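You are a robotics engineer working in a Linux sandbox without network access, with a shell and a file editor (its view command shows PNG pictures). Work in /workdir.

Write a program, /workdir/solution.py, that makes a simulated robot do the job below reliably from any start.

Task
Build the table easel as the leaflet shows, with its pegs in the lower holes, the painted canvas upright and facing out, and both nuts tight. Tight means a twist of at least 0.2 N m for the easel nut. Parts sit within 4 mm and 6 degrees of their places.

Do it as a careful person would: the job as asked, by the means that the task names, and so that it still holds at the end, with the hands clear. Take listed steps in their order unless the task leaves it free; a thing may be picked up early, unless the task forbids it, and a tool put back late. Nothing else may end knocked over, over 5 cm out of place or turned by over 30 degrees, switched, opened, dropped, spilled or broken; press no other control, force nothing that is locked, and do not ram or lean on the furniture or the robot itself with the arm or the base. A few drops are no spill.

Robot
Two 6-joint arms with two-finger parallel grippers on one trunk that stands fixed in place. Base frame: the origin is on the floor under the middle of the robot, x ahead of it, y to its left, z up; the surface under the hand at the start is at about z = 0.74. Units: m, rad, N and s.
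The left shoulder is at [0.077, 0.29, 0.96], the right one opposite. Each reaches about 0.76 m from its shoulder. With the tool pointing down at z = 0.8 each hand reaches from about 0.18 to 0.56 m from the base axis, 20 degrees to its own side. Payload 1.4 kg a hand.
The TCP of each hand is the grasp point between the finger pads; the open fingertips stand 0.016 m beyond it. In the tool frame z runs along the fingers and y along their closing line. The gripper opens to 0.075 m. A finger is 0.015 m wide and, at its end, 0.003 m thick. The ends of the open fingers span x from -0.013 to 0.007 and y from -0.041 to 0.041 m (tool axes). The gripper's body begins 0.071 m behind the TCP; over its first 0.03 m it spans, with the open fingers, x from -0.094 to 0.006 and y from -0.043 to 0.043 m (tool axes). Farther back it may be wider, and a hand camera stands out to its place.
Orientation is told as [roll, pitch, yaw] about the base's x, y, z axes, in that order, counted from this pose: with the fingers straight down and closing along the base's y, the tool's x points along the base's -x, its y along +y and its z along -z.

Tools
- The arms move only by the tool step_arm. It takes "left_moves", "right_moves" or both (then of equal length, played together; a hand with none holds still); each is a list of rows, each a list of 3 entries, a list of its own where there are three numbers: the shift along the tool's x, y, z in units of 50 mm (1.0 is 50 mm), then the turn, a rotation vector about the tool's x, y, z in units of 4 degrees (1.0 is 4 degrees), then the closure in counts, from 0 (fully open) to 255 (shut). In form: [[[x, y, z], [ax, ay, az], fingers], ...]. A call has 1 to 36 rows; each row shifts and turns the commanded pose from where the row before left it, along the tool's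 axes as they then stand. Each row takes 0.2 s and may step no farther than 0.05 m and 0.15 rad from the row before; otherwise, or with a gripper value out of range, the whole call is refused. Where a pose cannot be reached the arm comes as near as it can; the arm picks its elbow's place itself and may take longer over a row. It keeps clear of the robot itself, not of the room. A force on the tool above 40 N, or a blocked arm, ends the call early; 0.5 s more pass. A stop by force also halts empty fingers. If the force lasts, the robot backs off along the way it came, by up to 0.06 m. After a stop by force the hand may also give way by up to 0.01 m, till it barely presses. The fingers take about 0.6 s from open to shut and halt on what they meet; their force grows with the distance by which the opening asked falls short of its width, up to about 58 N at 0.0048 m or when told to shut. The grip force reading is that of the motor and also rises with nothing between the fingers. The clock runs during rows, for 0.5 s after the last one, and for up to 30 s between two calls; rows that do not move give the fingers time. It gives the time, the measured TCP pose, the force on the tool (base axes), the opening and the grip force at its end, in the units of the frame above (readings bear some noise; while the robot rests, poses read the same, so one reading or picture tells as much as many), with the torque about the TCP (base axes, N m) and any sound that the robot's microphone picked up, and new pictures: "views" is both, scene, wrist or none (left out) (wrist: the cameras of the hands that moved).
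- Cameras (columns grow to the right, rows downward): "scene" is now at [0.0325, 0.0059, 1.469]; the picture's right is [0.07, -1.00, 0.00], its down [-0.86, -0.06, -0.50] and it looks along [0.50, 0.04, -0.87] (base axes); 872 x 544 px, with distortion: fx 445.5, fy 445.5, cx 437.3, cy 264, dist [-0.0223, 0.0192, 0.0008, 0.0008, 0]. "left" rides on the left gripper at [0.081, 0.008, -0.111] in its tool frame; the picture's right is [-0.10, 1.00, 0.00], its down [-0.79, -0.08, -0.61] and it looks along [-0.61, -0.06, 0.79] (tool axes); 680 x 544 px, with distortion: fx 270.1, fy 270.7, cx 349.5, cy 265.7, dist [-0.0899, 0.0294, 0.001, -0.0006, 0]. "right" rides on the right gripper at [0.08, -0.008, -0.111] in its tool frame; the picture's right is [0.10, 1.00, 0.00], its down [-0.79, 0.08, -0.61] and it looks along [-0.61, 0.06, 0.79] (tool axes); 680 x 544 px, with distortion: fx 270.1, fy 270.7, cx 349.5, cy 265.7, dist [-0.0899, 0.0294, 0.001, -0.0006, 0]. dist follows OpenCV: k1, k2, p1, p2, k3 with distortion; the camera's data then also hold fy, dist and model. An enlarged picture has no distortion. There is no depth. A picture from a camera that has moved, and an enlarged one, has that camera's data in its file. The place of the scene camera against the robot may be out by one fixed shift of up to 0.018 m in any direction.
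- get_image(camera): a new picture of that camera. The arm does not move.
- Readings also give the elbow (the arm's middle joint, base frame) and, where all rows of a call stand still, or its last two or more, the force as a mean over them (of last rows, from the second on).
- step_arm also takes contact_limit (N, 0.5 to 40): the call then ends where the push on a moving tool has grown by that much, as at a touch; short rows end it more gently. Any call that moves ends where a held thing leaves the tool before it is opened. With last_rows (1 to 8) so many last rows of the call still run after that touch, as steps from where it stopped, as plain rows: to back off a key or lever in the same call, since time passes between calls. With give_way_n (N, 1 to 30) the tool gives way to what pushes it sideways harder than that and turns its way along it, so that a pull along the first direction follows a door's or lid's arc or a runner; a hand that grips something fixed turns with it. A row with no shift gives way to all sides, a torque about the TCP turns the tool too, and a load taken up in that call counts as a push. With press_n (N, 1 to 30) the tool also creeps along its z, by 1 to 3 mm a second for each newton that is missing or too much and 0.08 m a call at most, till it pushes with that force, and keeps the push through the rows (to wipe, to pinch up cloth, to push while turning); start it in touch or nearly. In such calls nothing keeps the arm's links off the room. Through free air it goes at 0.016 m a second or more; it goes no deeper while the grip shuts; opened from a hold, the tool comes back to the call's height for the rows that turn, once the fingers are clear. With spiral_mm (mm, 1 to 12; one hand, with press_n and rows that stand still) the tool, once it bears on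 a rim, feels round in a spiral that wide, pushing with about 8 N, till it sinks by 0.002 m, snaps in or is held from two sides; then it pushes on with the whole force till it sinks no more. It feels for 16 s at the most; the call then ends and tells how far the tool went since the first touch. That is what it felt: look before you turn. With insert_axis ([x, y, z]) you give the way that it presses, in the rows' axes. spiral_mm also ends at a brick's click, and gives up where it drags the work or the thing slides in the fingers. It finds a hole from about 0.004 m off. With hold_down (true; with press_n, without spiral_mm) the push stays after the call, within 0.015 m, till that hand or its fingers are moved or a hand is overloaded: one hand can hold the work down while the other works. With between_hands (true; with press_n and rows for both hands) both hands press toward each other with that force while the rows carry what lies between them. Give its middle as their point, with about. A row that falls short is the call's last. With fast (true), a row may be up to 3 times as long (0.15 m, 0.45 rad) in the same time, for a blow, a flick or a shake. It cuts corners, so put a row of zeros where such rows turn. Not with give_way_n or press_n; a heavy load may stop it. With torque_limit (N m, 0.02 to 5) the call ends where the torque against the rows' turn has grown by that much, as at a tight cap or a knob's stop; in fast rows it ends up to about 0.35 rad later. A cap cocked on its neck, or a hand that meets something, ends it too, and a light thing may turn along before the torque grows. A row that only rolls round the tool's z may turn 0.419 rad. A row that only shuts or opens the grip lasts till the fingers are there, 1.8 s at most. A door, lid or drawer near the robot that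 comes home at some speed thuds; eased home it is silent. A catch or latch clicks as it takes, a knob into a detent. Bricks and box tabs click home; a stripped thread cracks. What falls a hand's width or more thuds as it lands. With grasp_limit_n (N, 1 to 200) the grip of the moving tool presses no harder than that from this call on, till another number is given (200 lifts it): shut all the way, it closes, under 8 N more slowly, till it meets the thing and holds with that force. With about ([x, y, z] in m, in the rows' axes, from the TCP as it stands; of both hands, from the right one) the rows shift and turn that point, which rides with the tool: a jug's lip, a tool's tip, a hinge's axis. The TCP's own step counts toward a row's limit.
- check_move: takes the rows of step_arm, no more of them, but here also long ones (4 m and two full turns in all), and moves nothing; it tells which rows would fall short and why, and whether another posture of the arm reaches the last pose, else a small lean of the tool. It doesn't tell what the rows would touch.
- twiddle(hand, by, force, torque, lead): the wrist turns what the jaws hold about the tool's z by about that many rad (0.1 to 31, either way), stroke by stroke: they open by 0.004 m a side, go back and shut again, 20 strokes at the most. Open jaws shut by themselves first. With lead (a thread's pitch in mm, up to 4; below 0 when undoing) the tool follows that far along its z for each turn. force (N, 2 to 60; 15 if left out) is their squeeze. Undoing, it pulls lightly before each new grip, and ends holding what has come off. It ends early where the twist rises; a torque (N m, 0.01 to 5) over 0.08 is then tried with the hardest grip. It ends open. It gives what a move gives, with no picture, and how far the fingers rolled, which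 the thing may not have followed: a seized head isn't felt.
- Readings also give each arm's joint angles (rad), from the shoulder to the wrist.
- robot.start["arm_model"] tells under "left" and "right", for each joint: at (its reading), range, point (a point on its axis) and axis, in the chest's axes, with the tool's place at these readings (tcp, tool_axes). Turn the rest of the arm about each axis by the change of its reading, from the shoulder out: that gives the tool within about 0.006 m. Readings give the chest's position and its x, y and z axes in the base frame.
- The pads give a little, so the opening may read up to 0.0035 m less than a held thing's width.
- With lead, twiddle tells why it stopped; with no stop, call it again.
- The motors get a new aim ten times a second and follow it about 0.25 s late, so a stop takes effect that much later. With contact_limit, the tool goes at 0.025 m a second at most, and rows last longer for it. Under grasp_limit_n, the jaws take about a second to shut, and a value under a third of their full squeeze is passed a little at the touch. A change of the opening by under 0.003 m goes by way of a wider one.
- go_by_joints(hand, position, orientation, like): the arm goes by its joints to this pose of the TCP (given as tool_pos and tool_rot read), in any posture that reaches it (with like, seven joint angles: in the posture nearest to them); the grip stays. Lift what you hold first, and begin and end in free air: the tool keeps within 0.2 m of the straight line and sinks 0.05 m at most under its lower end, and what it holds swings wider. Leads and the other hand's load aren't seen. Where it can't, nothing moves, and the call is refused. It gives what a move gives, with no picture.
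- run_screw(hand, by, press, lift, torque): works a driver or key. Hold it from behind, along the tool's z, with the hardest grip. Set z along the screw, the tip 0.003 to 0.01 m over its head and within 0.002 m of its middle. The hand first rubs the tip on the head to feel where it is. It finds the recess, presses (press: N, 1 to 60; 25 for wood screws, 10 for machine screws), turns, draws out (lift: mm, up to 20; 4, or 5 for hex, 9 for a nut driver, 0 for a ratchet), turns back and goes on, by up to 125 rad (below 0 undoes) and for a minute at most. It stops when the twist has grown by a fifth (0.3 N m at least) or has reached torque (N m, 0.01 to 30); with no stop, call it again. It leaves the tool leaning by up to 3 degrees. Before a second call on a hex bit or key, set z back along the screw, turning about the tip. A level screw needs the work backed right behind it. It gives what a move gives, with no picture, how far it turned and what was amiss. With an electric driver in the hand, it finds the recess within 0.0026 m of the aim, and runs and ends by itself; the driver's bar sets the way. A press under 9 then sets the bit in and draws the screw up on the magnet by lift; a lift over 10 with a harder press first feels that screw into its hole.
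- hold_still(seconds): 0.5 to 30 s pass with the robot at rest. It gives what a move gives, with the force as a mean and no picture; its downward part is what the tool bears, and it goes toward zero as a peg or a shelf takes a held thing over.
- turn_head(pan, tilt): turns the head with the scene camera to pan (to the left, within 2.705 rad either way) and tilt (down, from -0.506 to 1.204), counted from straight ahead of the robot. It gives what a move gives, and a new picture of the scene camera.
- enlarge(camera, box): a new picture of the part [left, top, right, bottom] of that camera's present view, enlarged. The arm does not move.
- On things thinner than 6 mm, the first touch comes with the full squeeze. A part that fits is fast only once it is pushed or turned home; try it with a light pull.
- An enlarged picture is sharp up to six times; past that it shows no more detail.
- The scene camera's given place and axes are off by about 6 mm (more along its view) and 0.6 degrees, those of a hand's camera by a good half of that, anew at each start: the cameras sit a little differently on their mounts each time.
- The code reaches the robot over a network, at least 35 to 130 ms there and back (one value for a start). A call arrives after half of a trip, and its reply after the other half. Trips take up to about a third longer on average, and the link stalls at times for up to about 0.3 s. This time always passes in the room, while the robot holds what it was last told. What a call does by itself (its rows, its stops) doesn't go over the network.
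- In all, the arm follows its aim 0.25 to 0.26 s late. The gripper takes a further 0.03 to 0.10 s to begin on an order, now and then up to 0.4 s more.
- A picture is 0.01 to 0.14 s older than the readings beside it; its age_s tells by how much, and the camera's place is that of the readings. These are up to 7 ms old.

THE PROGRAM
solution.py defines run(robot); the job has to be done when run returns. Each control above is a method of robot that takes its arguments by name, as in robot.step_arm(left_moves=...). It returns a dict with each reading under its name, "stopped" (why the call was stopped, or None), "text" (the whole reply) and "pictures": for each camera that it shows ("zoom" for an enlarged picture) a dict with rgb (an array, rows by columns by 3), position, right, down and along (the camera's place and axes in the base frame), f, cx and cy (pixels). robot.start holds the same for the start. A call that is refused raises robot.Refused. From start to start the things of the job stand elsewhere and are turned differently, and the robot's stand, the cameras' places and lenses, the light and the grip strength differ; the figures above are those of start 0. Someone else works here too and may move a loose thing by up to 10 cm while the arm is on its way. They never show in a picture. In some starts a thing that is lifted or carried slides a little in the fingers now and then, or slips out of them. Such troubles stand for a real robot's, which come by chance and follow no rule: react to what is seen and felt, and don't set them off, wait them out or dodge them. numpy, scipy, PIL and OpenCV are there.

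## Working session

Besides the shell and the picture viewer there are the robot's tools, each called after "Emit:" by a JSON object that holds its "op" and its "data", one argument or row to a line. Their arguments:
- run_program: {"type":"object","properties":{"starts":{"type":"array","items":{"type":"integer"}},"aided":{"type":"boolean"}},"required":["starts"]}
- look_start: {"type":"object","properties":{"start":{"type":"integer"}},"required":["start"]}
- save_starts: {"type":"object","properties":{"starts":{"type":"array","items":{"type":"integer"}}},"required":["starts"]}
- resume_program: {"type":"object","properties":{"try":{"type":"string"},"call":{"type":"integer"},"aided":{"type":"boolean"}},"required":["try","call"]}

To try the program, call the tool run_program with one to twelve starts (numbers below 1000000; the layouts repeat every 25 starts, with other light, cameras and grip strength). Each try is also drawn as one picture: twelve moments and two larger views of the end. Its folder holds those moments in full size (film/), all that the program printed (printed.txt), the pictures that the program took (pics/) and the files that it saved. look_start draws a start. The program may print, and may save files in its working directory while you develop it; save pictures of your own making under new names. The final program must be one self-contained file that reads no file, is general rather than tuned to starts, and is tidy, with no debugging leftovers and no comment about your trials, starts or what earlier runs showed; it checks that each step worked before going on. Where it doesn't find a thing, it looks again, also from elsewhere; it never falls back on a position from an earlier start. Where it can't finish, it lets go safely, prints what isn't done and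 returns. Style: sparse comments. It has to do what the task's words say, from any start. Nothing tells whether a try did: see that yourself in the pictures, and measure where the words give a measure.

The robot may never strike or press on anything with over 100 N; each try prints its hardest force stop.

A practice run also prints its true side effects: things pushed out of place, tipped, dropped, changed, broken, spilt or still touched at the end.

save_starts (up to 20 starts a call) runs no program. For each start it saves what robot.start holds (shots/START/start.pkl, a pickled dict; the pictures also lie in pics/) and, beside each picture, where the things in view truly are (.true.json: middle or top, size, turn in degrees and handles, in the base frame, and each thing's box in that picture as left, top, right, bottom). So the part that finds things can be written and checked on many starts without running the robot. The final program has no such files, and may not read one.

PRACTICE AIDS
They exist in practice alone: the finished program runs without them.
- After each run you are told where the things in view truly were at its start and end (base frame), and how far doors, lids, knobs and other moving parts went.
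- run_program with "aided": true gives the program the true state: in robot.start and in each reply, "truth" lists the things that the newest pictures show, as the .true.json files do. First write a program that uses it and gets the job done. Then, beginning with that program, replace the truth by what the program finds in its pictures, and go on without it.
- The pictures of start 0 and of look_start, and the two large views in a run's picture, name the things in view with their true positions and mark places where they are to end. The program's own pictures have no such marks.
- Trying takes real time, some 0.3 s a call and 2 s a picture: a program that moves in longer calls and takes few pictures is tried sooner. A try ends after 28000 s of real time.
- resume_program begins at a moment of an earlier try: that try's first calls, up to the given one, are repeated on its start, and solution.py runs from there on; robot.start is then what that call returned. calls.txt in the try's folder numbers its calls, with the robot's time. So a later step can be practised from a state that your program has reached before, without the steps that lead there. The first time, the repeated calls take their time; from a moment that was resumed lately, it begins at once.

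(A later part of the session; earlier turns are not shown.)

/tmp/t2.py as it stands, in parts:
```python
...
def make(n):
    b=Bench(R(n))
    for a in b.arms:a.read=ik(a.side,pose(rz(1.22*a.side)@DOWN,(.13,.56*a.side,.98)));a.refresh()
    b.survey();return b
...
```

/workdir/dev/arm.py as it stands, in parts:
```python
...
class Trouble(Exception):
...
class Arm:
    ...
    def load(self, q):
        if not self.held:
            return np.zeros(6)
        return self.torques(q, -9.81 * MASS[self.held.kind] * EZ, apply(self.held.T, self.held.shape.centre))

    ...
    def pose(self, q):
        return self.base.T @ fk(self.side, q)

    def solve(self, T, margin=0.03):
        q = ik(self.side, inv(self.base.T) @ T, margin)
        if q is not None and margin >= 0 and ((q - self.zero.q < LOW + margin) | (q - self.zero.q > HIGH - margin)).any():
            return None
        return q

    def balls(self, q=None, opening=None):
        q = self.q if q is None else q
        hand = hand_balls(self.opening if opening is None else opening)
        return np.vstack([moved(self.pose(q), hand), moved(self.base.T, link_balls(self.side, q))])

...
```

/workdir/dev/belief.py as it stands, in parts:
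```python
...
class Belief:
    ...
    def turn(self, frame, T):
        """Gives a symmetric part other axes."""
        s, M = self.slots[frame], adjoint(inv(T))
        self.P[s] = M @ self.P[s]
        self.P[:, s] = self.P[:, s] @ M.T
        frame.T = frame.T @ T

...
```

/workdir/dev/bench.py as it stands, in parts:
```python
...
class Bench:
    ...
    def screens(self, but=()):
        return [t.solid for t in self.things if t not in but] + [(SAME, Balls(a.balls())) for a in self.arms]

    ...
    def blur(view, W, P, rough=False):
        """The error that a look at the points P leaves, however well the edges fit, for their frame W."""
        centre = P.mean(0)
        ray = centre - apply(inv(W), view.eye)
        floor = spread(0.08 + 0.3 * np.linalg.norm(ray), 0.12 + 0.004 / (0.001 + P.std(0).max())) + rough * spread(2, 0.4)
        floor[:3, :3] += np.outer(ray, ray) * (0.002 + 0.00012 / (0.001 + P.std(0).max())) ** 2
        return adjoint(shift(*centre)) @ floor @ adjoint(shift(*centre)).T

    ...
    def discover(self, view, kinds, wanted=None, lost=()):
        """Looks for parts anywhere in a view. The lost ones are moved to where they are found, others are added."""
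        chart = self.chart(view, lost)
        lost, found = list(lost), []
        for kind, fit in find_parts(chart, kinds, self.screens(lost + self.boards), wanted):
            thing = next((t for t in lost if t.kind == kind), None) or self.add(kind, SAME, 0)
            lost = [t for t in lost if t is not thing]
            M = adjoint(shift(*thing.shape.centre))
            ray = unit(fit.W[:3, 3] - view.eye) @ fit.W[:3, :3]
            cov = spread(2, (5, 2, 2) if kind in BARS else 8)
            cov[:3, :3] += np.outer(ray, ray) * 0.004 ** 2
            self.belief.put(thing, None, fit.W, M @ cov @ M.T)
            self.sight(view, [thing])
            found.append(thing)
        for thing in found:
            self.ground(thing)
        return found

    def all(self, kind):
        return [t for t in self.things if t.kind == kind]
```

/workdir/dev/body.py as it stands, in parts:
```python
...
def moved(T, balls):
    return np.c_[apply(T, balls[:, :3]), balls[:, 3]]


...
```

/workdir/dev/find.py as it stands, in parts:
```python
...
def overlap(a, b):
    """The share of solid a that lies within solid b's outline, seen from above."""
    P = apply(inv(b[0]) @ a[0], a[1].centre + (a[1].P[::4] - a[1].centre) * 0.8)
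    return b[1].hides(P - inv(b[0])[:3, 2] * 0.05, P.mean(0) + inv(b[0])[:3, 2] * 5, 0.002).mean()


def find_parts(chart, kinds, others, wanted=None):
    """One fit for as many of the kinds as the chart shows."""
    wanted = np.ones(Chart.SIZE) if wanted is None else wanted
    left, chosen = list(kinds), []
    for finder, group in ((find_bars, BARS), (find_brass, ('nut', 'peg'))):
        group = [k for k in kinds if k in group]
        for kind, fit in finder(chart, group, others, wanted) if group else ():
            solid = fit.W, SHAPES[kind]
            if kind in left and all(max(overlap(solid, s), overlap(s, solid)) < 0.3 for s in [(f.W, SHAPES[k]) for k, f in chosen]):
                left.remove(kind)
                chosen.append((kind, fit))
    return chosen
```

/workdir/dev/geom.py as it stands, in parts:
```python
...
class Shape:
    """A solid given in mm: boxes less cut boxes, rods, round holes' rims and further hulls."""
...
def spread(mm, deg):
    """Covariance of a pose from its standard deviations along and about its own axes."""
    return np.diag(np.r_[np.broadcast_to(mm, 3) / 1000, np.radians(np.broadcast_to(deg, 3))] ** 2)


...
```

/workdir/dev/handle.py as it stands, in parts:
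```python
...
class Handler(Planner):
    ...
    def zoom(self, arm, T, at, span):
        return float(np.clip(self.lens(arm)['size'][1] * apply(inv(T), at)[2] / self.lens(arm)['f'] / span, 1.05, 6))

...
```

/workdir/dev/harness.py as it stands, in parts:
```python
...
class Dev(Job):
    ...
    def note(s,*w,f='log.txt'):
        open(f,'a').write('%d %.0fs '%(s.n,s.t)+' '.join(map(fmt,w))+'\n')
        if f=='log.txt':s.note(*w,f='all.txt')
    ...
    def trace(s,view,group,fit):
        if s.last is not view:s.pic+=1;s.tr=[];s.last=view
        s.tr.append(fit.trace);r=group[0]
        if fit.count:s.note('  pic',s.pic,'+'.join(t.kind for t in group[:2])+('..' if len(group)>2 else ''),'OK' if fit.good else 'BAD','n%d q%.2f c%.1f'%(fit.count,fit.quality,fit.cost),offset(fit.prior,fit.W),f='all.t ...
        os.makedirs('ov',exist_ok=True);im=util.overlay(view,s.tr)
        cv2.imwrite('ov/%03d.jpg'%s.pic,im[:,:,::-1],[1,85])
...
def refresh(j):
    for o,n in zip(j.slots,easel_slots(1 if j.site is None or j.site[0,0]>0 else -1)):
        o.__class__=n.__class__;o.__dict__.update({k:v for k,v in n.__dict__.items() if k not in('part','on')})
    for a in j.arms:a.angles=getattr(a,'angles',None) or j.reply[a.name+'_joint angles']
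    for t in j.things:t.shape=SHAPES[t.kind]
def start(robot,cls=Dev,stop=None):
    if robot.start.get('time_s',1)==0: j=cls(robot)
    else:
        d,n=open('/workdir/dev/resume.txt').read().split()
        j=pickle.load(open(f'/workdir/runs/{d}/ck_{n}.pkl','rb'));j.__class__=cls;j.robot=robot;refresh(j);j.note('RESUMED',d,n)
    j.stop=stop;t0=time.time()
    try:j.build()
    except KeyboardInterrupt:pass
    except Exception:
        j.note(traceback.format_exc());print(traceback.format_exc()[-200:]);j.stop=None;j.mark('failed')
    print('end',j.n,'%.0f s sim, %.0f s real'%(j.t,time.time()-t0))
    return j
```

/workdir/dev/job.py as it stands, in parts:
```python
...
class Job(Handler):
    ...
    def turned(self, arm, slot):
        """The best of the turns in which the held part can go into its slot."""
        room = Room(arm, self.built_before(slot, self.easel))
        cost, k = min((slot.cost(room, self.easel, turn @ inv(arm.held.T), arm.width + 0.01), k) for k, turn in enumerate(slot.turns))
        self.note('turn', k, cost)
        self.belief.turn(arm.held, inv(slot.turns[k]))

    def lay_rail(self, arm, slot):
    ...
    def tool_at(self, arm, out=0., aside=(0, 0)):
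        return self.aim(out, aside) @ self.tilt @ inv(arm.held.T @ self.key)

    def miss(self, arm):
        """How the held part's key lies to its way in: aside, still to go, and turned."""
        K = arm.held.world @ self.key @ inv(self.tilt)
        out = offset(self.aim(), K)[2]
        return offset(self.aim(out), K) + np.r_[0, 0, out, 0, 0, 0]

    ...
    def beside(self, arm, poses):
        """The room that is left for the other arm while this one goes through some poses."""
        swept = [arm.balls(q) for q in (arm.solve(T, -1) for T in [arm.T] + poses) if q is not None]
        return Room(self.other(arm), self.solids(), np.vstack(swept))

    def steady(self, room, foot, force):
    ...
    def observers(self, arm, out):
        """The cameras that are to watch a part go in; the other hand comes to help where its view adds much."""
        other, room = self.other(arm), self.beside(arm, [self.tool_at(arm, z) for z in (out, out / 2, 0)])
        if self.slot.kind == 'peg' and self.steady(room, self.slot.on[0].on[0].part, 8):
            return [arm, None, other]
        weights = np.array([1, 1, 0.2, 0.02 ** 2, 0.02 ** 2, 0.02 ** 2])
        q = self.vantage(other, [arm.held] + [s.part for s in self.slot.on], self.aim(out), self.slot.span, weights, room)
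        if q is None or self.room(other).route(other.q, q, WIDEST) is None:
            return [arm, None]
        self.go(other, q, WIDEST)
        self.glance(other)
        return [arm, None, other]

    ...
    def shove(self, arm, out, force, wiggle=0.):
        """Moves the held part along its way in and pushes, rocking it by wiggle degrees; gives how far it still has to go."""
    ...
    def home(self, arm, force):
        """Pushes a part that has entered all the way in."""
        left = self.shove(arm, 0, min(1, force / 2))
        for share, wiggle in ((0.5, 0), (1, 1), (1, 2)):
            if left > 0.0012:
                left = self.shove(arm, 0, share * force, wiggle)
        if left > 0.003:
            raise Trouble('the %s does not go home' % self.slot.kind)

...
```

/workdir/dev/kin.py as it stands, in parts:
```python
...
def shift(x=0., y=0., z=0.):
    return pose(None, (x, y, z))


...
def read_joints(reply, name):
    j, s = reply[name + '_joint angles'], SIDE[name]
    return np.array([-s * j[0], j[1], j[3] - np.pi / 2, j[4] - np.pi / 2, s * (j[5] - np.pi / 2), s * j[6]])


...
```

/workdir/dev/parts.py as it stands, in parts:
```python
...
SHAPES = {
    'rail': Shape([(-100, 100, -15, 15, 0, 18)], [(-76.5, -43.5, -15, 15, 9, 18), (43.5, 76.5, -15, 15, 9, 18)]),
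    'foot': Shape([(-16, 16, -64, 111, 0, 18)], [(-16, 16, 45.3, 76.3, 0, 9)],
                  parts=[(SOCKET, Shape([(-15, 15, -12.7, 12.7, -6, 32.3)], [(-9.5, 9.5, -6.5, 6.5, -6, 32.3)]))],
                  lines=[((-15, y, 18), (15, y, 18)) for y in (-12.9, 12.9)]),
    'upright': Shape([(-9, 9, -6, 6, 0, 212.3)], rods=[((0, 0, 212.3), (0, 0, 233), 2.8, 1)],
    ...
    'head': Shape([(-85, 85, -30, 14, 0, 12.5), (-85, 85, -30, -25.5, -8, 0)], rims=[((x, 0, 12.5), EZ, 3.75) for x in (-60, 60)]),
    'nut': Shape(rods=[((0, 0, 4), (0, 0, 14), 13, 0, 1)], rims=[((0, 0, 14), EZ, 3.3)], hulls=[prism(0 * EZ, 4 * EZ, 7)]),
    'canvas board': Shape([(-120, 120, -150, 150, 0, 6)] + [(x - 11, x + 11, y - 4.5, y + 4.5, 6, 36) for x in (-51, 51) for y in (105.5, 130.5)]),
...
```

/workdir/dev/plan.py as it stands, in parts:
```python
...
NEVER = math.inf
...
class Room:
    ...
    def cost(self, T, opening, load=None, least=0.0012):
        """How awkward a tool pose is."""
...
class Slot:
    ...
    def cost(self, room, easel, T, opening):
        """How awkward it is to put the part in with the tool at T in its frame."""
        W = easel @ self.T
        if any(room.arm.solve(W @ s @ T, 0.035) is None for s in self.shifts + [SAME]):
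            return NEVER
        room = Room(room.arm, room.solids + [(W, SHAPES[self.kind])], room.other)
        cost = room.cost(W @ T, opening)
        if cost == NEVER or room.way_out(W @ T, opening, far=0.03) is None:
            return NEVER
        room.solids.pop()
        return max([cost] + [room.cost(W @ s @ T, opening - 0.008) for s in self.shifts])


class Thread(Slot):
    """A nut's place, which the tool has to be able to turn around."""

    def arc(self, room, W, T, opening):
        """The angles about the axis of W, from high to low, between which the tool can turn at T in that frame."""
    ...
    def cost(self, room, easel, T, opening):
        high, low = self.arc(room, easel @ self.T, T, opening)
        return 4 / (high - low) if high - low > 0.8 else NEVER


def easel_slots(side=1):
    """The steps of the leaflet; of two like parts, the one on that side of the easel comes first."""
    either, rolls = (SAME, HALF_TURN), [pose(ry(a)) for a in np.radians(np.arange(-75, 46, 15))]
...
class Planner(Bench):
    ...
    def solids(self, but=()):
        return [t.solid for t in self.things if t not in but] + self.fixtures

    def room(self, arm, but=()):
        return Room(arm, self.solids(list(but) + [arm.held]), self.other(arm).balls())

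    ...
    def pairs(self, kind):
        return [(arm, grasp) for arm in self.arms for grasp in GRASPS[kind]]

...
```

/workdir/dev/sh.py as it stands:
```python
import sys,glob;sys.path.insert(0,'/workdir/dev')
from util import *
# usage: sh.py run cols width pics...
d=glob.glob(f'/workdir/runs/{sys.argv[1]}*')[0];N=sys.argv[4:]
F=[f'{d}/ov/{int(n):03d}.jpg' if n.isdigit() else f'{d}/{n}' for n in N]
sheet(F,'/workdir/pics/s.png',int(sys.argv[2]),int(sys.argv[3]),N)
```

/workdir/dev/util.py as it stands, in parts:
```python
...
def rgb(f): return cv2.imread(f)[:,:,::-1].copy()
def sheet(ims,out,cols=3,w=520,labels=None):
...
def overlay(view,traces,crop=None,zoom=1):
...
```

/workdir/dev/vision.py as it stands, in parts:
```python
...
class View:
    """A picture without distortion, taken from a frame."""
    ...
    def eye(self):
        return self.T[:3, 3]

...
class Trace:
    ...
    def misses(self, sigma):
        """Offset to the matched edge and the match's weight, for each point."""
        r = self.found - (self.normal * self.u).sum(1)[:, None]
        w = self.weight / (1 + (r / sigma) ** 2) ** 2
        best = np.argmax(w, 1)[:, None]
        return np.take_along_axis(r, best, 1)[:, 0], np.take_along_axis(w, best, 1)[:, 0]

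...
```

```bash
cd /workdir/dev; python - <<'E'
def sub(f,*pairs):
    s=open(f).read()
    for a,b in zip(pairs[::2],pairs[1::2]):
        assert s.count(a)==1,(f,a,s.count(a));s=s.replace(a,b)
    open(f,'w').write(s)
open('sub.py','w').write('''def sub(f,*pairs):
    s=open('/workdir/dev/'+f).read()
    for a,b in zip(pairs[::2],pairs[1::2]):
        assert s.count(a)==1,(f,a,s.count(a));s=s.replace(a,b)
    open('/workdir/dev/'+f,'w').write(s)
''')
sub('parts.py',"(0, 0, 14), 13, 0, 1)","(0, 0, 14), 12.75, 0, 1)")
sub('bench.py',"""        floor = spread(0.08 + 0.3 * np.linalg.norm(ray), 0.12 + 0.004 / (0.001 + P.std(0).max())) + rough * spread(2, 0.4)
""","""        floor = spread(0.08 + 0.3 * np.linalg.norm(ray), 0.12) + rough * spread(2, 0.4)
        extent = np.cov(P.T) + 1e-6 * np.eye(3)
        floor[3:, 3:] += 0.00011 ** 2 * np.linalg.inv(np.trace(extent) * np.eye(3) - extent)
""","find_parts(chart, kinds, self.screens(lost + self.boards), wanted):","find_parts(chart, kinds, self.screens(lost + self.boards), known, wanted):",
"        lost, found = list(lost), []\n","        lost, found, known = list(lost), [], [t.solid for t in self.things[2:] if t not in lost]\n")
sub('find.py',"def find_parts(chart, kinds, others, wanted=None):\n    \"\"\"One fit for as many of the kinds as the chart shows.\"\"\"","def find_parts(chart, kinds, others, known, wanted=None):\n    \"\"\"One fit for as many of the kinds as the chart shows apart from the known solids.\"\"\"",
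"""            if kind in left and all(max(overlap(solid, s), overlap(s, solid)) < 0.3 for s in [(f.W, SHAPES[k]) for k, f in chosen]):
                left.remove(kind)
""","""            if kind in left and all(min(overlap(solid, s), overlap(s, solid)) < 0.25 for s in known):
                left.remove(kind)
                known = known + [solid]
""")
sub('job.py',"""        swept = [arm.balls(q) for q in (arm.solve(T, -1) for T in [arm.T] + poses) if q is not None]
""","""        swept = [arm.balls(q) for q in (arm.solve(T, -1) for T in [arm.T] + poses) if q is not None]
        swept += [moved(T, self.load(arm)) + (0, 0, 0, 0.008) for T in poses if arm.held]
""","[self.tool_at(arm, z) for z in (out, out / 2, 0)])","[self.tool_at(arm, z) for z in np.linspace(out, 0, 3 + int(out / 0.025))])",
'''        left = self.shove(arm, 0, min(1, force / 2))
''','''        while (stage := self.miss(arm)[2] - 0.025) > 0.008:
            if self.shove(arm, stage, 0.5) > stage + 0.006 and self.shove(arm, stage, force, 1) > stage + 0.006:
                raise Trouble('the %s sticks on its way' % self.slot.kind)
        left = self.shove(arm, 0, min(1, force / 2))
''',
'''        cost, k = min((slot.cost(room, self.easel, turn @ inv(arm.held.T), arm.width + 0.01), k) for k, turn in enumerate(slot.turns))
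        self.note('turn', k, cost)
        self.belief.turn(arm.held, inv(slot.turns[k]))
''','''        self.belief.turn(arm.held, inv(slot.best_turn(room, self.easel, inv(arm.held.T), arm.width + 0.01)))
''','"""The best of the turns in which the held part can go into its slot."""','"""Gives the held part the axes of the best of the turns in which it can go into its slot."""')
sub('plan.py','''        return max([cost] + [room.cost(W @ s @ T, opening - 0.008) for s in self.shifts])
''','''        return max([cost] + [room.cost(W @ s @ T, opening - 0.008) for s in self.shifts])

    def best_turn(self, room, easel, T, opening):
        return min(self.turns, key=lambda turn: self.cost(room, easel, turn @ T, opening))
''','''        return 4 / (high - low) if high - low > 0.8 else NEVER
''','''        return 4 / (high - low) if high - low > 0.8 else NEVER

    def best_turn(self, room, easel, T, opening):
        return pose(rz(self.arc(room, easel @ self.T, T, opening)[0] - 0.1))
''')
sub('harness.py',"""        d,n=open('/workdir/dev/resume.txt').read().split()
        j=pickle.load(open(f'/workdir/runs/{d}/ck_{n}.pkl','rb'))""","""        q=np.r_[read_joints(robot.start,'left'),read_joints(robot.start,'right')];st=os.getcwd().split('_start')[-1].split('_')[0]
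        M=[m for m in map(json.loads,open('/workdir/runs/marks.txt')) if m[0].split('_start')[-1].split('_')[0]==st and os.path.exists(f'{m[0]}/ck_{m[1]}.pkl')]
        d,n=min(M[::-1],key=lambda m:np.abs(np.r_[m[4],m[5]]-q).max()+1e-4*abs(m[2]-robot.start.get('time_s',m[2])))[:2]
        j=pickle.load(open(f'{d}/ck_{n}.pkl','rb'))""")
E
cd /workdir; cat > solution.py <<'E'
import sys;sys.path.insert(0,'/workdir/dev')
from harness import *
def run(robot):
    start(robot,stop='holds nut')
E
export OMP_NUM_THREADS=1 OPENBLAS_NUM_THREADS=1; cd dev; python -c "import harness"
```

```text
(no output)
```

Emit:
{"op": "resume_program", "data": {
  "try": "028_start4",
  "call": 415
}}

```text
start 4: the program ran to its end; ended at 939 s after 132 calls; force stops 0; side effects: easel head is still touched; picture: runs/029_start4/film.png
truly, at the start (base frame, m): easel cross rail middle [0.543, 0.031, 0.749], turned 57.0 degrees; easel foot middle [0.388, -0.153, 0.772], turned -95.0 degrees; easel upright middle [0.276, 0.332, 0.76], turned -1.0 degrees; ledge peg middle [0.313, -0.272, 0.752], turned -95.0 degrees; easel foot middle [0.383, -0.218, 0.772], turned -95.0 degrees; easel upright middle [0.326, 0.332, 0.76], turned -1.0 degrees; ledge peg middle [0.309, -0.326, 0.752], turned -95.0 degrees; easel ledge middle [0.445, 0.38, 0.764], turned 95.0 degrees; painted canvas middle [0.546, -0.261, 0.81], turned -95.0 degrees; easel head rail middle [0.582, 0.353, 0.751], turned -61.0 degrees; easel nut middle [0.489, -0.314, 0.753], turned -49.0 degrees; easel nut middle [0.429, -0.039, 0.747], turned -89.0 degrees; canvas board middle [0.428, -0.251, 0.758], turned -95.0 degrees; upright board middle [0.401, 0.331, 0.747], turned -91.0 degrees
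truly, at the end (base frame, m): easel cross rail middle [0.429, 0.089, 0.749], turned 21.0 degrees; easel foot middle [0.499, 0.075, 0.766], turned 21.0 degrees; easel upright middle [0.386, 0.033, 0.877], turned 21.0 degrees; easel foot middle [0.387, 0.033, 0.766], turned 21.0 degrees; easel upright middle [0.499, 0.076, 0.877], turned 21.0 degrees; easel ledge middle [0.448, 0.039, 0.841], turned 21.0 degrees; painted canvas middle [0.445, 0.048, 0.909], turned 21.0 degrees; easel head rail middle [0.437, 0.069, 0.99], turned 20.0 degrees; easel nut middle [0.493, -0.315, 0.753], turned -49.0 degrees; easel nut middle [0.282, -0.003, 0.747], turned -85.0 degrees; table easel leaflet middle [0.803, 0.041, 0.873], turned -95.0 degrees; upright board middle [0.401, 0.331, 0.747], turned -91.0 degrees; canvas board middle [0.431, -0.251, 0.758], turned -95.0 degrees
(arm, out)
  File "/workdir/dev/job.py", line 177, in inspect
    raise Trouble('the %s and its place are not both to be seen' % slot.kind)
arm.Trouble: the head and its place are not both to be seen

end 547 938 s sim, 366 s real
```

```bash
cd /workdir/runs; cut -c1-150 029_start4/log.txt | grep -v '^ '; tail -42 029_start4/all.txt | grep pic | cut -c1-100
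```

```text
415 705s RESUMED /workdir/runs/028_start4 415
419 716s vantage 66.15 3.614 17
423 728s MARK over ledge 20:43:53 cpu 3
426 730s seen [-1.2 -0.7 147.1|-0.1 0.1 0.2] 3 0
430 732s seen [-0.3 2.5 145.7|0.3 0.1 0.1] 3 0
434 735s seen [0.3 -0.3 147.9|-0.2 -0.1 0.0] 3 0
434 735s settle [0.2 -0.3 1.1|-0.2 -0.1 0.0]
435 737s peck [0.4 -0.5 139.7|0.0 -0.0 -0.0]
438 738s seen [0.6 -1.0 148.2|-0.3 0.1 0.4] 3 0
442 741s seen [0.3 -0.4 145.1|-0.2 -0.1 0.1] 3 0
442 741s settle [0.3 -0.4 -0.7|-0.2 -0.1 0.1]
443 743s peck [0.1 0.5 139.4|0.3 0.1 0.1]
444 745s shove 109.9 0.5 0 [-1.6 1.1 107.1|0.5 0.7 -0.1] [-0.2  0.9  0.4]
445 747s shove 82.14 0.5 0 [-1.5 0.4 80.1|0.5 0.6 -0.1] [ 0.  -0.4  0.3]
446 749s shove 55.07 0.5 0 [-1.5 1.3 53.2|0.5 0.6 -0.1] [0.1 0.5 1. ]
447 752s shove 28.2 0.5 0 [-1.7 1.0 26.5|0.3 0.5 -0.1] [ 0.1  0.7 -0.3]
448 754s shove 0 1 0 [-1.2 0.1 0.3|0.1 0.0 0.1] [0.8 1.1 0.8]
449 755s shove 0 0 0 [0.1 -0.3 -0.0|-0.2 -0.1 -0.1] [ 0.5 -0.8 -0.1]
453 759s placed [-0.4 0.0 -0.4|0.9 0.2 -0.2]
453 759s MARK done ledge 20:45:01 cpu 5
453 759s fetch canvas right 1.368 17 [-0.0066 -0.0003  0.1194] [ 0.5     0.1205 -0.8576]
462 788s take canvas [0.8 0.6 0.8|-0.1 0.1 -0.1]
465 792s width 0.0149 0.014
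469 796s width 0.0135 0.014
470 796s MARK holds canvas 20:45:53 cpu 8
473 803s vantage 11.43 1.258 22
477 816s MARK over canvas 20:46:25 cpu 11
479 819s anchor right [1.0, -9.0, 8.0, -3.0, 1.0, -1.0] [0.85, 0.77, -0.76, -0.46, -0.37, -0.44]
482 819s seen [-0.3 -2.9 10.5|-0.1 0.5 -0.4] 2 0
485 823s shove 0 1 0 [-0.5 -2.4 0.0|-0.3 0.1 -0.3] [-1.5 -1.1 -0.4]
486 825s shove 0 0 0 [0.4 -1.7 0.3|-0.3 -0.0 0.2] [-0.9 -1.8 -0.6]
491 829s placed [2.0 1.0 0.7|-1.6 -0.3 -0.1]
491 829s MARK done canvas 20:46:48 cpu 12
491 829s fetch head left 1.028 4 [-0.0142 -0.008   0.0158] [ 0.766   0.     -0.6428]
499 854s moved the head lies otherwise than it seemed
508 867s review [] []
508 867s fetch head left 1.182 3 [-0.0142 -0.008   0.0158] [ 0.766   0.     -0.6428]
515 885s anchor left [0.0, -0.0, 7.0, -0.0, 0.0, 0.0] [0.34, 1.39, -1.06, -0.3, -0.9, -1.29]
522 892s anchor left [0.0, -3.0, 7.0, -2.0, -0.0, -0.0] [0.34, 1.37, -0.99, -0.37, -0.91, -1.29]
524 894s take head [0.1 -1.5 0.2|0.3 -0.4 -0.3]
526 896s width 0.0432 0.044
528 898s MARK holds head 20:48:00 cpu 17
532 916s vantage 33.42 4.965 23
536 929s MARK over head 20:48:54 cpu 20
539 931s seen [-0.3 -0.8 21.9|0.5 0.4 -0.5] 3 0
543 936s settle [0.2 0.6 -1.0|0.2 0.0 0.0]
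544 937s peck [-0.4 1.0 13.8|0.6 0.3 0.0]
547 938s seen [-0.2 1.3 20.7|0.4 0.2 -0.1] 2 0
547 938s Traceback (most recent call last):
arm.Trouble: the head and its place are not both to be seen

547 938s MARK failed 20:49:20 cpu 21
536 929s   pic 131 upright board OK n55 q0.96 c0.4 [0.7 0.1 -0.6|-0.0 0.0 -0.2]
536 929s   pic 131 upright OK n23 q0.82 c0.6 [-0.2 0.2 -0.3|-0.0 -0.3 -0.1]
536 929s   pic 131 canvas OK n85 q0.99 c4.2 [-1.1 1.3 -0.9|0.2 0.1 -0.0]
536 929s   pic 131 head OK n119 q0.99 c10.9 [0.2 -1.8 0.0|-1.3 0.4 -0.2]
538 931s   pic 132 head BAD n202 q0.60 c1.9 [0.2 0.0 0.3|0.3 -0.1 -0.0]
538 931s   pic 132 upright OK n90 q0.90 c2.0 [0.7 0.0 -0.5|-0.2 0.1 0.8]
539 931s   pic 133 head OK n288 q0.95 c3.3 [-0.1 -1.6 0.2|-0.2 0.2 -0.2]
539 931s   pic 133 upright OK n29 q0.81 c1.7 [0.1 -0.4 0.5|-0.3 -0.1 -0.0]
539 931s   pic 133 upright OK n57 q1.00 c0.7 [0.5 -0.8 0.2|-0.1 -0.1 0.0]
546 938s   pic 134 head BAD n201 q0.58 c3.6 [0.3 0.1 0.4|0.3 -0.1 0.0]
546 938s   pic 134 upright OK n64 q0.98 c2.2 [0.0 0.2 0.3|-0.1 -0.1 0.3]
547 938s   pic 135 head OK n282 q0.96 c3.0 [0.0 -1.6 0.0|-0.2 -0.0 -0.1]
547 938s   pic 135 upright OK n38 q1.00 c0.8 [0.3 -0.7 0.3|-0.1 -0.1 0.0]
```

```bash
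cd /workdir; python dev/sh.py 029_start4 3 620 131 132 133 134 135 129
```

```text
(no output)
```

View /workdir/pics/s.png

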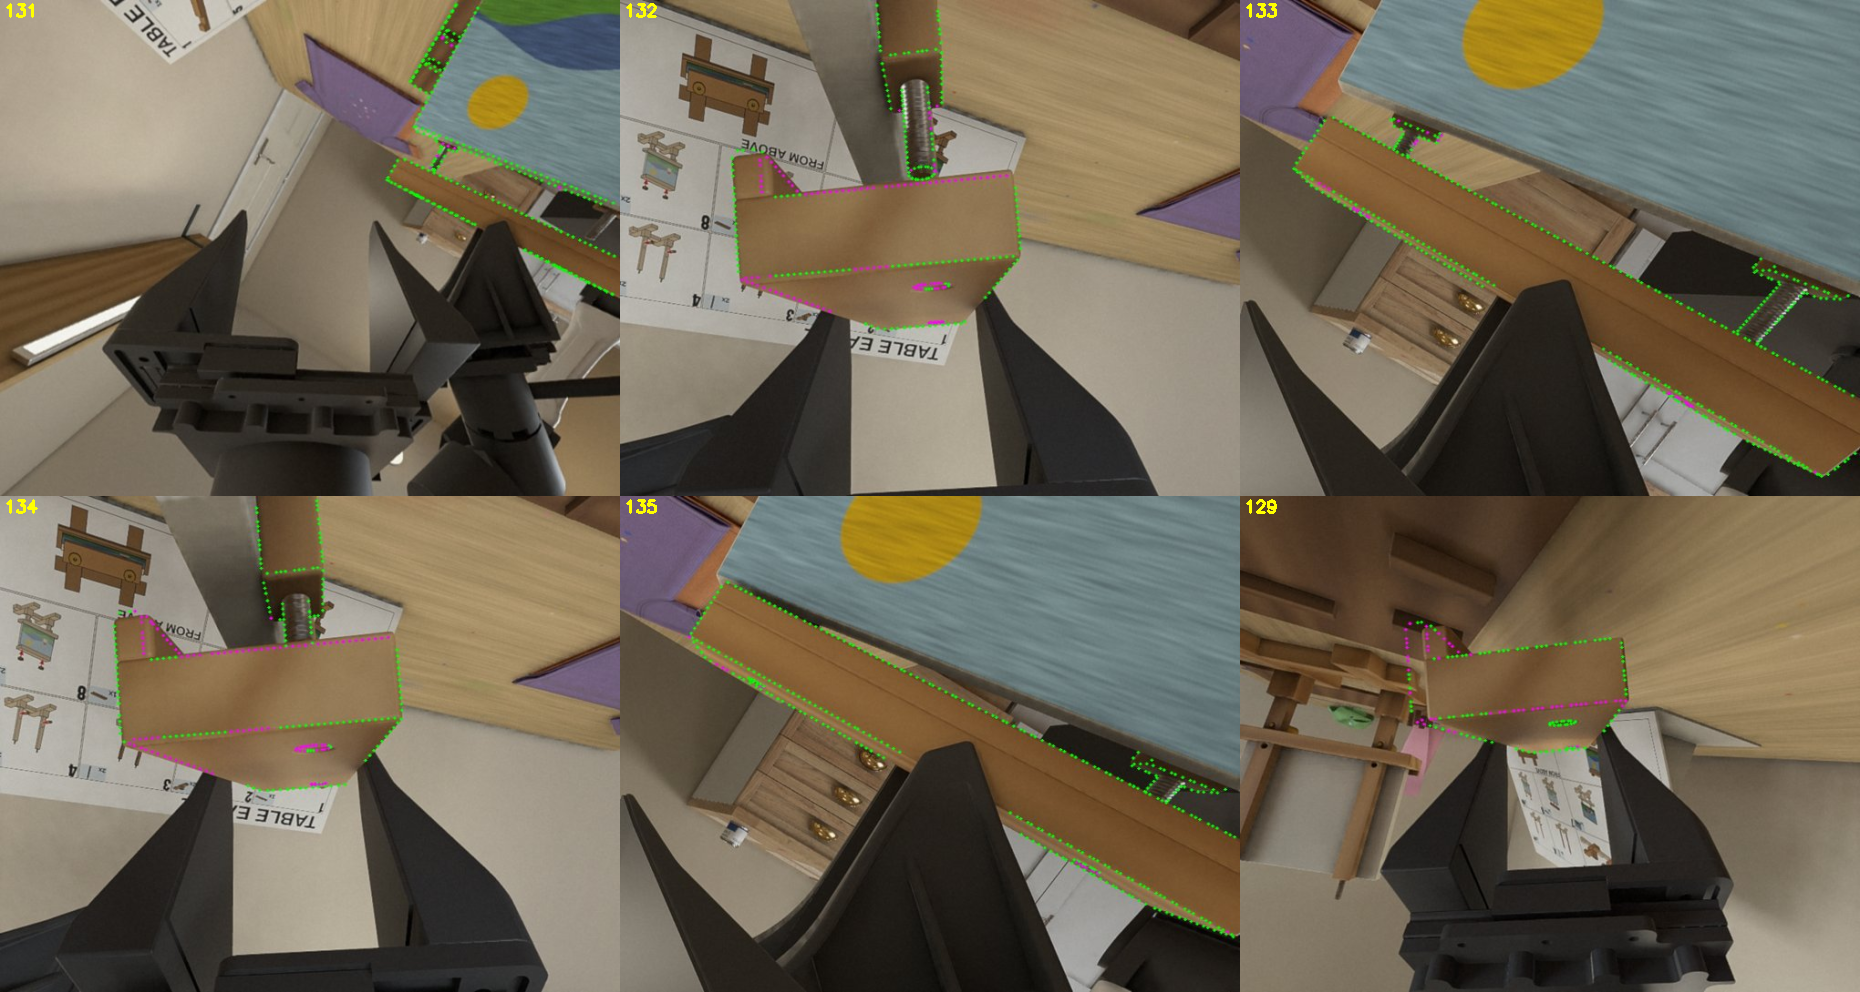

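```bash
cd /workdir; ls runs/029_start4/pics | tail -12; cat dev/dims.py | head -50; python - <<'E'
import cv2,glob
F=sorted(glob.glob('/workdir/runs/029_start4/pics/*zoom.png'))
a=cv2.imread(F[-4]);print(a.shape,F[-4])
a=cv2.resize(a[130:400,90:480],None,fx=3.5,fy=3.5,interpolation=cv2.INTER_CUBIC)
cv2.imwrite('pics/s.png',a)
E
```

```text
582_left.json
582_left.png
586_right.json
586_right.png
588_zoom.json
588_zoom.png
589_zoom.json
589_zoom.png
596_zoom.json
596_zoom.png
597_zoom.json
597_zoom.png
from vision import *
from util import *
np.set_printoptions(precision=2,suppress=True,linewidth=170)
def rail(L=100,W=15,H=18,a=43.5,b=76.5,d=9): return Shape([(-L,L,-W,W,0,H)],[(-b,-a,-W,W,d,H),(a,b,-W,W,d,H)])
def foot(W=16,y0=-65,H=18,sx=15,sy=12,T=32,hx=9.5,hy=6.5,n0=40,n1=71,d=9,lean=8):
    R=pose(rx(-math.radians(lean)),(0,0,H/1000));k=sy/math.cos(math.radians(lean))
    return Shape([(-W,W,y0,y0+175,0,H)],[(-W,W,n0,n1,0,d)],parts=[(R,Shape([(-sx,sx,-sy,sy,-6,T)],[(-hx,hx,-hy,hy,-6,T)]))],lines=[((-sx,y,H),(sx,y,H)) for y in (-k,k)])
def upright(W=9,D=6,H=213,T=233,r=3,h0=62,h1=86,rh=3.2): return Shape([(-W,W,-D,D,0,H)],rods=[((0,0,H),(0,0,T),r,1)],rims=[((0,-D,h),EY,rh) for h in (h0,h1)])
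def ledge(L=100,y0=-33,y1=13,H=13,T=21,lip=-27,a=50,b=70,hy=7): return Shape([(-L,L,y0,y1,0,H),(-L,L,y0,lip,H,T)],[(-b,-a,-hy,hy,0,H),(a,b,-hy,hy,0,H)])
def head(L=85,y0=-30,y1=14,H=10,B=-11,lip=-25,s=60,r=3.5): return Shape([(-L,L,y0,y1,0,H),(-L,L,y0,lip,B,0)],rims=[((x,0,H),EZ,r) for x in (-s,s)])
def peg(r=6.5,B=-22,p=3,L=12): return Shape(rods=[((0,B,0),(0,0,0),r,0,1),((0,0,0),(0,L,0),p)])
def nut(r=13,z=4,H=14,h=3): return Shape(rods=[((0,0,z),(0,0,H),r,0,1)],rims=[((0,0,H),EZ,h)])
def canvas(L=90,D=7,H=129): return Shape([(-L,L,-D,D,0,H)])
def load(run,num):
    f=f'{run}/pics/{num:03d}_zoom';p=json.load(open(f+'.json'));p['rgb']=rgb(f+'.png')
    return View(p,Frame(camera_pose(p)))
import inspect
def measure(make,jobs,free,ims,reaches=(9,6,4,3,3,2),**init):
    par={k:float(v.default) for k,v in inspect.signature(make).parameters.items()};par.update(init)
    bodies=[]
    for v,T,reach in jobs:
        b=Frame(T,shape=make(**par));bodies.append(b)
        search(v,[b],{b:spread(30,12)},reach=reach,turn=0.12,keep=5,scales=(.94,1,1.06),reaches=(16,12,8,5))
    for reach in reaches:
        S=make(**par);dS=[make(**{**par,k:par[k]+1e-3}) for k in free];n=len(free)
        Hs=np.eye(n)*0.05;bs=np.zeros(n);fits=[]
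        for (v,_,_),b in zip(jobs,bodies):
            b.shape=S;F=Fit([v],[b],{b:spread(30,12)},reaches=(reach,),spacing=4);fits.append(F)
            t=F.traces[0];r,w=t.misses(reach*.45);eye=apply(inv(b.world),v.frame.world[:3,3]);g=t.gradient()@b.world[:3,:3]
            Jp=np.array([((d.edges(eye)[0][t.index]-t.P)*g).sum(1)/1e-3 for d in dS]).T;J=F.rows(t)
            A=np.linalg.solve(J.T@(J*w[:,None])+np.eye(6),J.T*w);Jp=Jp-J@(A@Jp);r=r-J@(A@r)
            Hs+=Jp.T@(Jp*w[:,None]);bs+=Jp.T@(w*r)
        for k,d in zip(free,np.linalg.solve(Hs,bs)): par[k]+=d
    print(make.__name__,' '.join(f'{k}={par[k]:.2f}({s:.2f})' for k,s in zip(free,np.sqrt(np.diag(np.linalg.inv(Hs))))),np.array([F.quality for F in fits]))
    ims+=[overlay(F.traces[0].view,F.traces,25) for F in fits]
    return par,bodies
def at(make,c,yaw,R=np.eye(3)):
    R=rz(math.radians(yaw))@R;return pose(R,np.array(c)-R@make().centre)
if __name__=='__main__':
    V=lambda n:load('runs/006_start1',n);ims=[]
    T=at(rail,(0.513,0.002,0.749),133);measure(rail,[(V(4),T,100),(V(48),T,70)],'W H a b d'.split(),ims)
    T=at(foot,(0.448,-0.174,0.772),-55);T1=at(foot,(0.68,-0.095,0.766),-158)
    measure(foot,[(V(5),T,100),(V(6),T1,100),(V(58),T,70),(V(70),T,70)],'W y0 H sx sy T hx hy n0 n1 d'.split(),ims)
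    T=at(head,(0.39,0.135,0.747),-179,rx(-.19));measure(head,[(V(11),T,30),(V(33),T,70),(V(39),T,70)],'y0 y1 H B lip s r'.split(),ims)
    T=at(ledge,(0.588,0.329,0.764),-23,rx(-.25));measure(ledge,[(V(9),T,100),(V(45),T,70)],'y0 y1 H T lip a b hy'.split(),ims)
    T=at(upright,(0.355,0.325,0.76),0,rx(math.pi/2)@rz(math.pi));measure(upright,[(V(7),T,60)],'W H r h0 h1 rh'.split(),ims)
    T=at(upright,(0.355,0.325,0.76),0,rx(math.pi/2)@rz(math.pi))
    measure(peg,[(V(76),pose(rz(-1.55),(0.348,-0.276,0.752)),90),(V(82),pose(rz(-1.55),(0.348,-0.276,0.752)),90)],'B p L'.split(),ims)
    T=at(nut,(0.511,-0.437,0.747),0);measure(nut,[(V(88),T,100),(V(94),T,100)],'z h'.split(),ims)
    sheet([ims[i] for i in (2,6,9,10)],'pics/s1.png',2,700)
(545, 680, 3) /workdir/runs/029_start4/pics/588_zoom.png
```

View /workdir/pics/s.png

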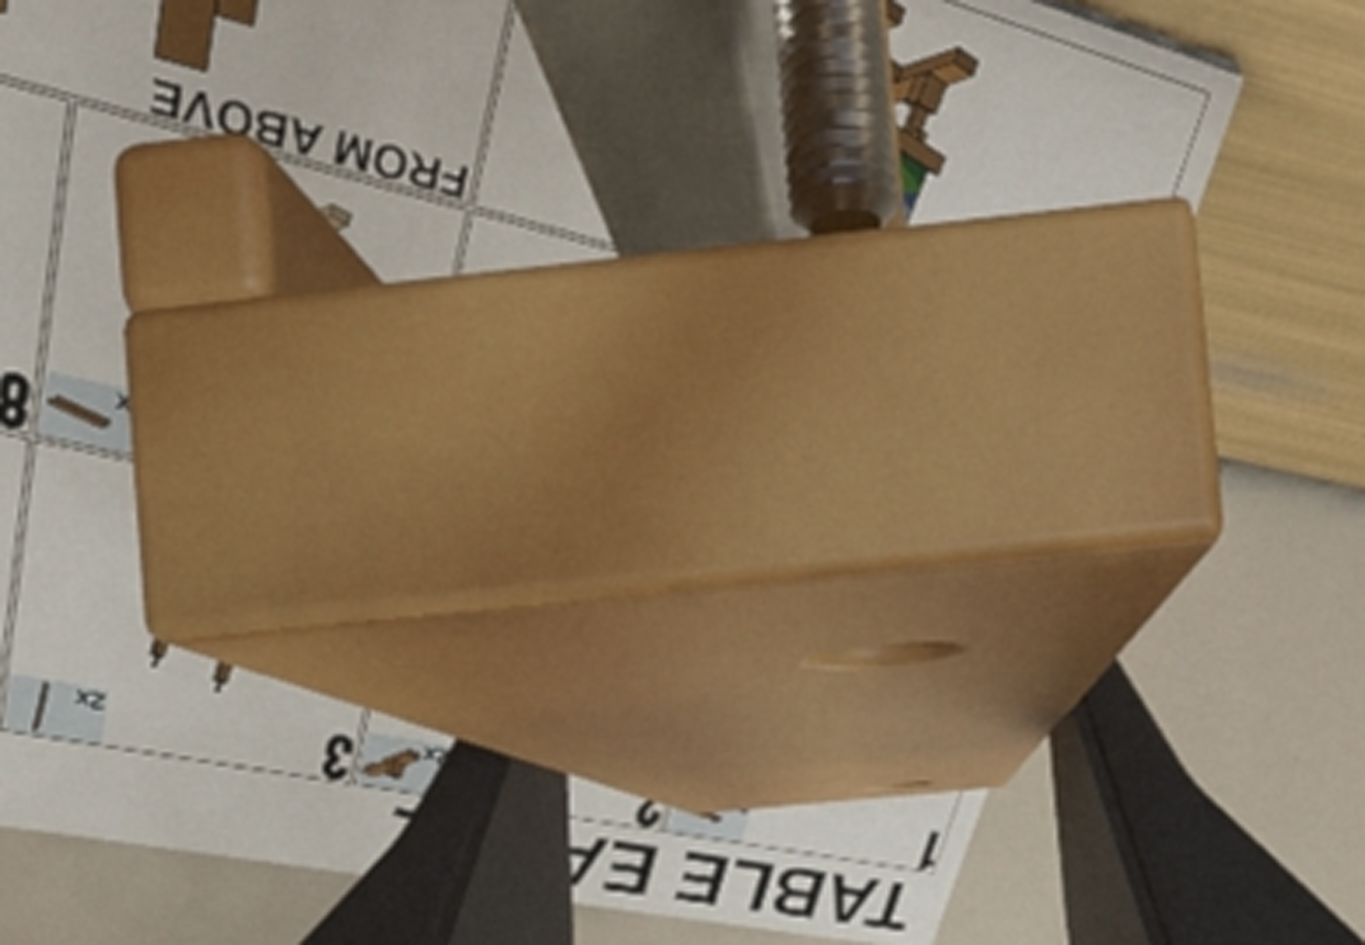

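```bash
cd /workdir; cat > dev/dims2.py <<'E'
from harness import *
def load(f,frame):
    p=json.load(open(f+'.json'));p['rgb']=util.rgb(f+'.png');return View(p,frame)
def score(make,par,jobs):
    S=make(**par);tot=0;F=[]
    for v,W,others in jobs:
        f=Fit(v,W,spread(3,2),[(SAME,S)],others,(8,6,4,3,3));t=f.trace
        tot+=t.misses(1.3)[1].mean();F.append(f)
    return tot/len(jobs),F
def tune(make,par,jobs):
    best,F=score(make,par,jobs);print(best,[round(f.quality,2) for f in F])
    for step in (0.8,0.4,0.2,0.1):
        for k in par:
            for s in (step,-step):
                while True:
                    p={**par,k:par[k]+s};c,G=score(make,p,jobs)
                    if c<=best:break
                    best,par,F=c,p,G
    print(best,{k:round(v,2) for k,v in par.items()},[round(f.quality,2) for f in F]);return F
def jobs_of(run,ck,kind):
    j=pickle.load(open(f'/workdir/runs/{run}/ck_{ck}.pkl','rb'));refresh(j);return j,[t for t in j.things if t.kind==kind][0]
E
ls runs/029_start4/pics | grep zoom.png | tr '\n' ' '; ls runs/029_start4/*.pkl; grep -n -e enlarge -e get_image runs/029_start4/calls.txt | tail -36 | cut -c1-70
```

```text
460_zoom.png 470_zoom.png 471_zoom.png 474_zoom.png 476_zoom.png 479_zoom.png 480_zoom.png 483_zoom.png 484_zoom.png 487_zoom.png 488_zoom.png 507_zoom.png 517_zoom.png 528_zoom.png 529_zoom.png 530_zoom.png 547_zoom.png 552_zoom.png 553_zoom.png 554_zoom.png 555_zoom.png 556_zoom.png 557_zoom.png 562_zoom.png 577_zoom.png 588_zoom.png 589_zoom.png 596_zoom.png 597_zoom.png runs/029_start4/ck_423.pkl
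runs/029_start4/ck_453.pkl
runs/029_start4/ck_470.pkl
runs/029_start4/ck_477.pkl
runs/029_start4/ck_491.pkl
runs/029_start4/ck_528.pkl
runs/029_start4/ck_536.pkl
runs/029_start4/ck_547.pkl
426:426 730.0 s enlarge
429:429 732.5 s enlarge
430:430 732.8 s enlarge
433:433 735.2 s enlarge
434:434 735.4 s enlarge
437:437 738.4 s enlarge
438:438 738.7 s enlarge
441:441 741.1 s enlarge
442:442 741.3 s enlarge
453:453 758.8 s get_image
459:459 784.3 s get_image
460:460 784.7 s enlarge
470:470 796.5 s enlarge
473:473 803.5 s get_image
477:477 816.0 s get_image
480:480 819.0 s enlarge
481:481 819.2 s enlarge
482:482 819.6 s enlarge
491:491 829.3 s get_image
498:498 853.8 s get_image
499:499 854.5 s enlarge
503:503 866.9 s enlarge
504:504 867.1 s enlarge
505:505 867.2 s enlarge
506:506 867.4 s enlarge
507:507 867.5 s enlarge
508:508 867.7 s enlarge
512:512 881.2 s get_image
513:513 882.0 s enlarge
528:528 898.5 s enlarge
532:532 916.6 s get_image
536:536 929.4 s get_image
538:538 931.0 s enlarge
539:539 931.3 s enlarge
546:546 938.6 s enlarge
547:547 938.9 s enlarge
```

```bash
cd /workdir; cat > /tmp/d.py <<'E'
import sys;sys.path.insert(0,'/workdir/dev')
from dims2 import *
R='029_start4';P=f'/workdir/runs/{R}/pics/'
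def head(y0=-30,y1=14,H=13.6,lip=-24.2,B=-7,r=3.75,s=60):return Shape([(-85,85,y0,y1,0,H),(-85,85,y0,lip,B,0)],rims=[((x,0,H),EZ,r) for x in(-s,s)])
def ledge(y0=-32.4,y1=13.6,H=12.6,lip=-25.5,T=20.5,a=50,b=70,hy=6.7):return Shape([(-100,100,y0,y1,0,H),(-100,100,y0,lip,H,T)],[(-b,-a,-hy,hy,0,H),(a,b,-hy,hy,0,H)])
ims=[]
j,h=jobs_of(R,547,'head');L,Rr=j.arms;o=j.screens([h])
J=[(load(P+'596_zoom',L.camera),h.world,o),(load(P+'597_zoom',Rr.camera),h.world,o),(load(P+'588_zoom',L.camera),h.world,o)]
F=tune(head,dict(y0=-30,y1=14,H=13.6,lip=-24.2,B=-7,r=3.75),J);ims+=[util.overlay(f.trace.view,[f.trace],25) for f in F]
j,h=jobs_of(R,423,'ledge');L,Rr=j.arms;o=j.screens([h])
J=[(load(P+'470_zoom',L.camera),h.world,o),(load(P+'483_zoom',L.camera),h.world,o),(load(P+'471_zoom',Rr.camera),shift(z=-.03)@h.world,o[:-2])]
F=tune(ledge,dict(y0=-32.4,y1=13.6,H=12.6,lip=-25.5,T=20.5,hy=6.7),J[:2]);ims+=[util.overlay(f.trace.view,[f.trace],25) for f in F]
util.sheet(ims,'/workdir/pics/s.png',3,620)
E
export OMP_NUM_THREADS=1 OPENBLAS_NUM_THREADS=1; python /tmp/d.py
```

```text
0.6817499283991332 [np.float64(0.87), np.float64(0.96), np.float64(0.87)]
0.7770523352715002 {'y0': -30.2, 'y1': 14.6, 'H': 13.6, 'lip': -24.2, 'B': -7.2, 'r': -0.05} [np.float64(0.92), np.float64(0.99), np.float64(0.93)]
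0.4647849549308428 [np.float64(0.8), np.float64(0.81)]
0.6994392948644741 {'y0': -30.4, 'y1': 13.8, 'H': 13.4, 'lip': -24.7, 'T': 20.1, 'hy': 6.7} [np.float64(0.89), np.float64(0.85)]
```

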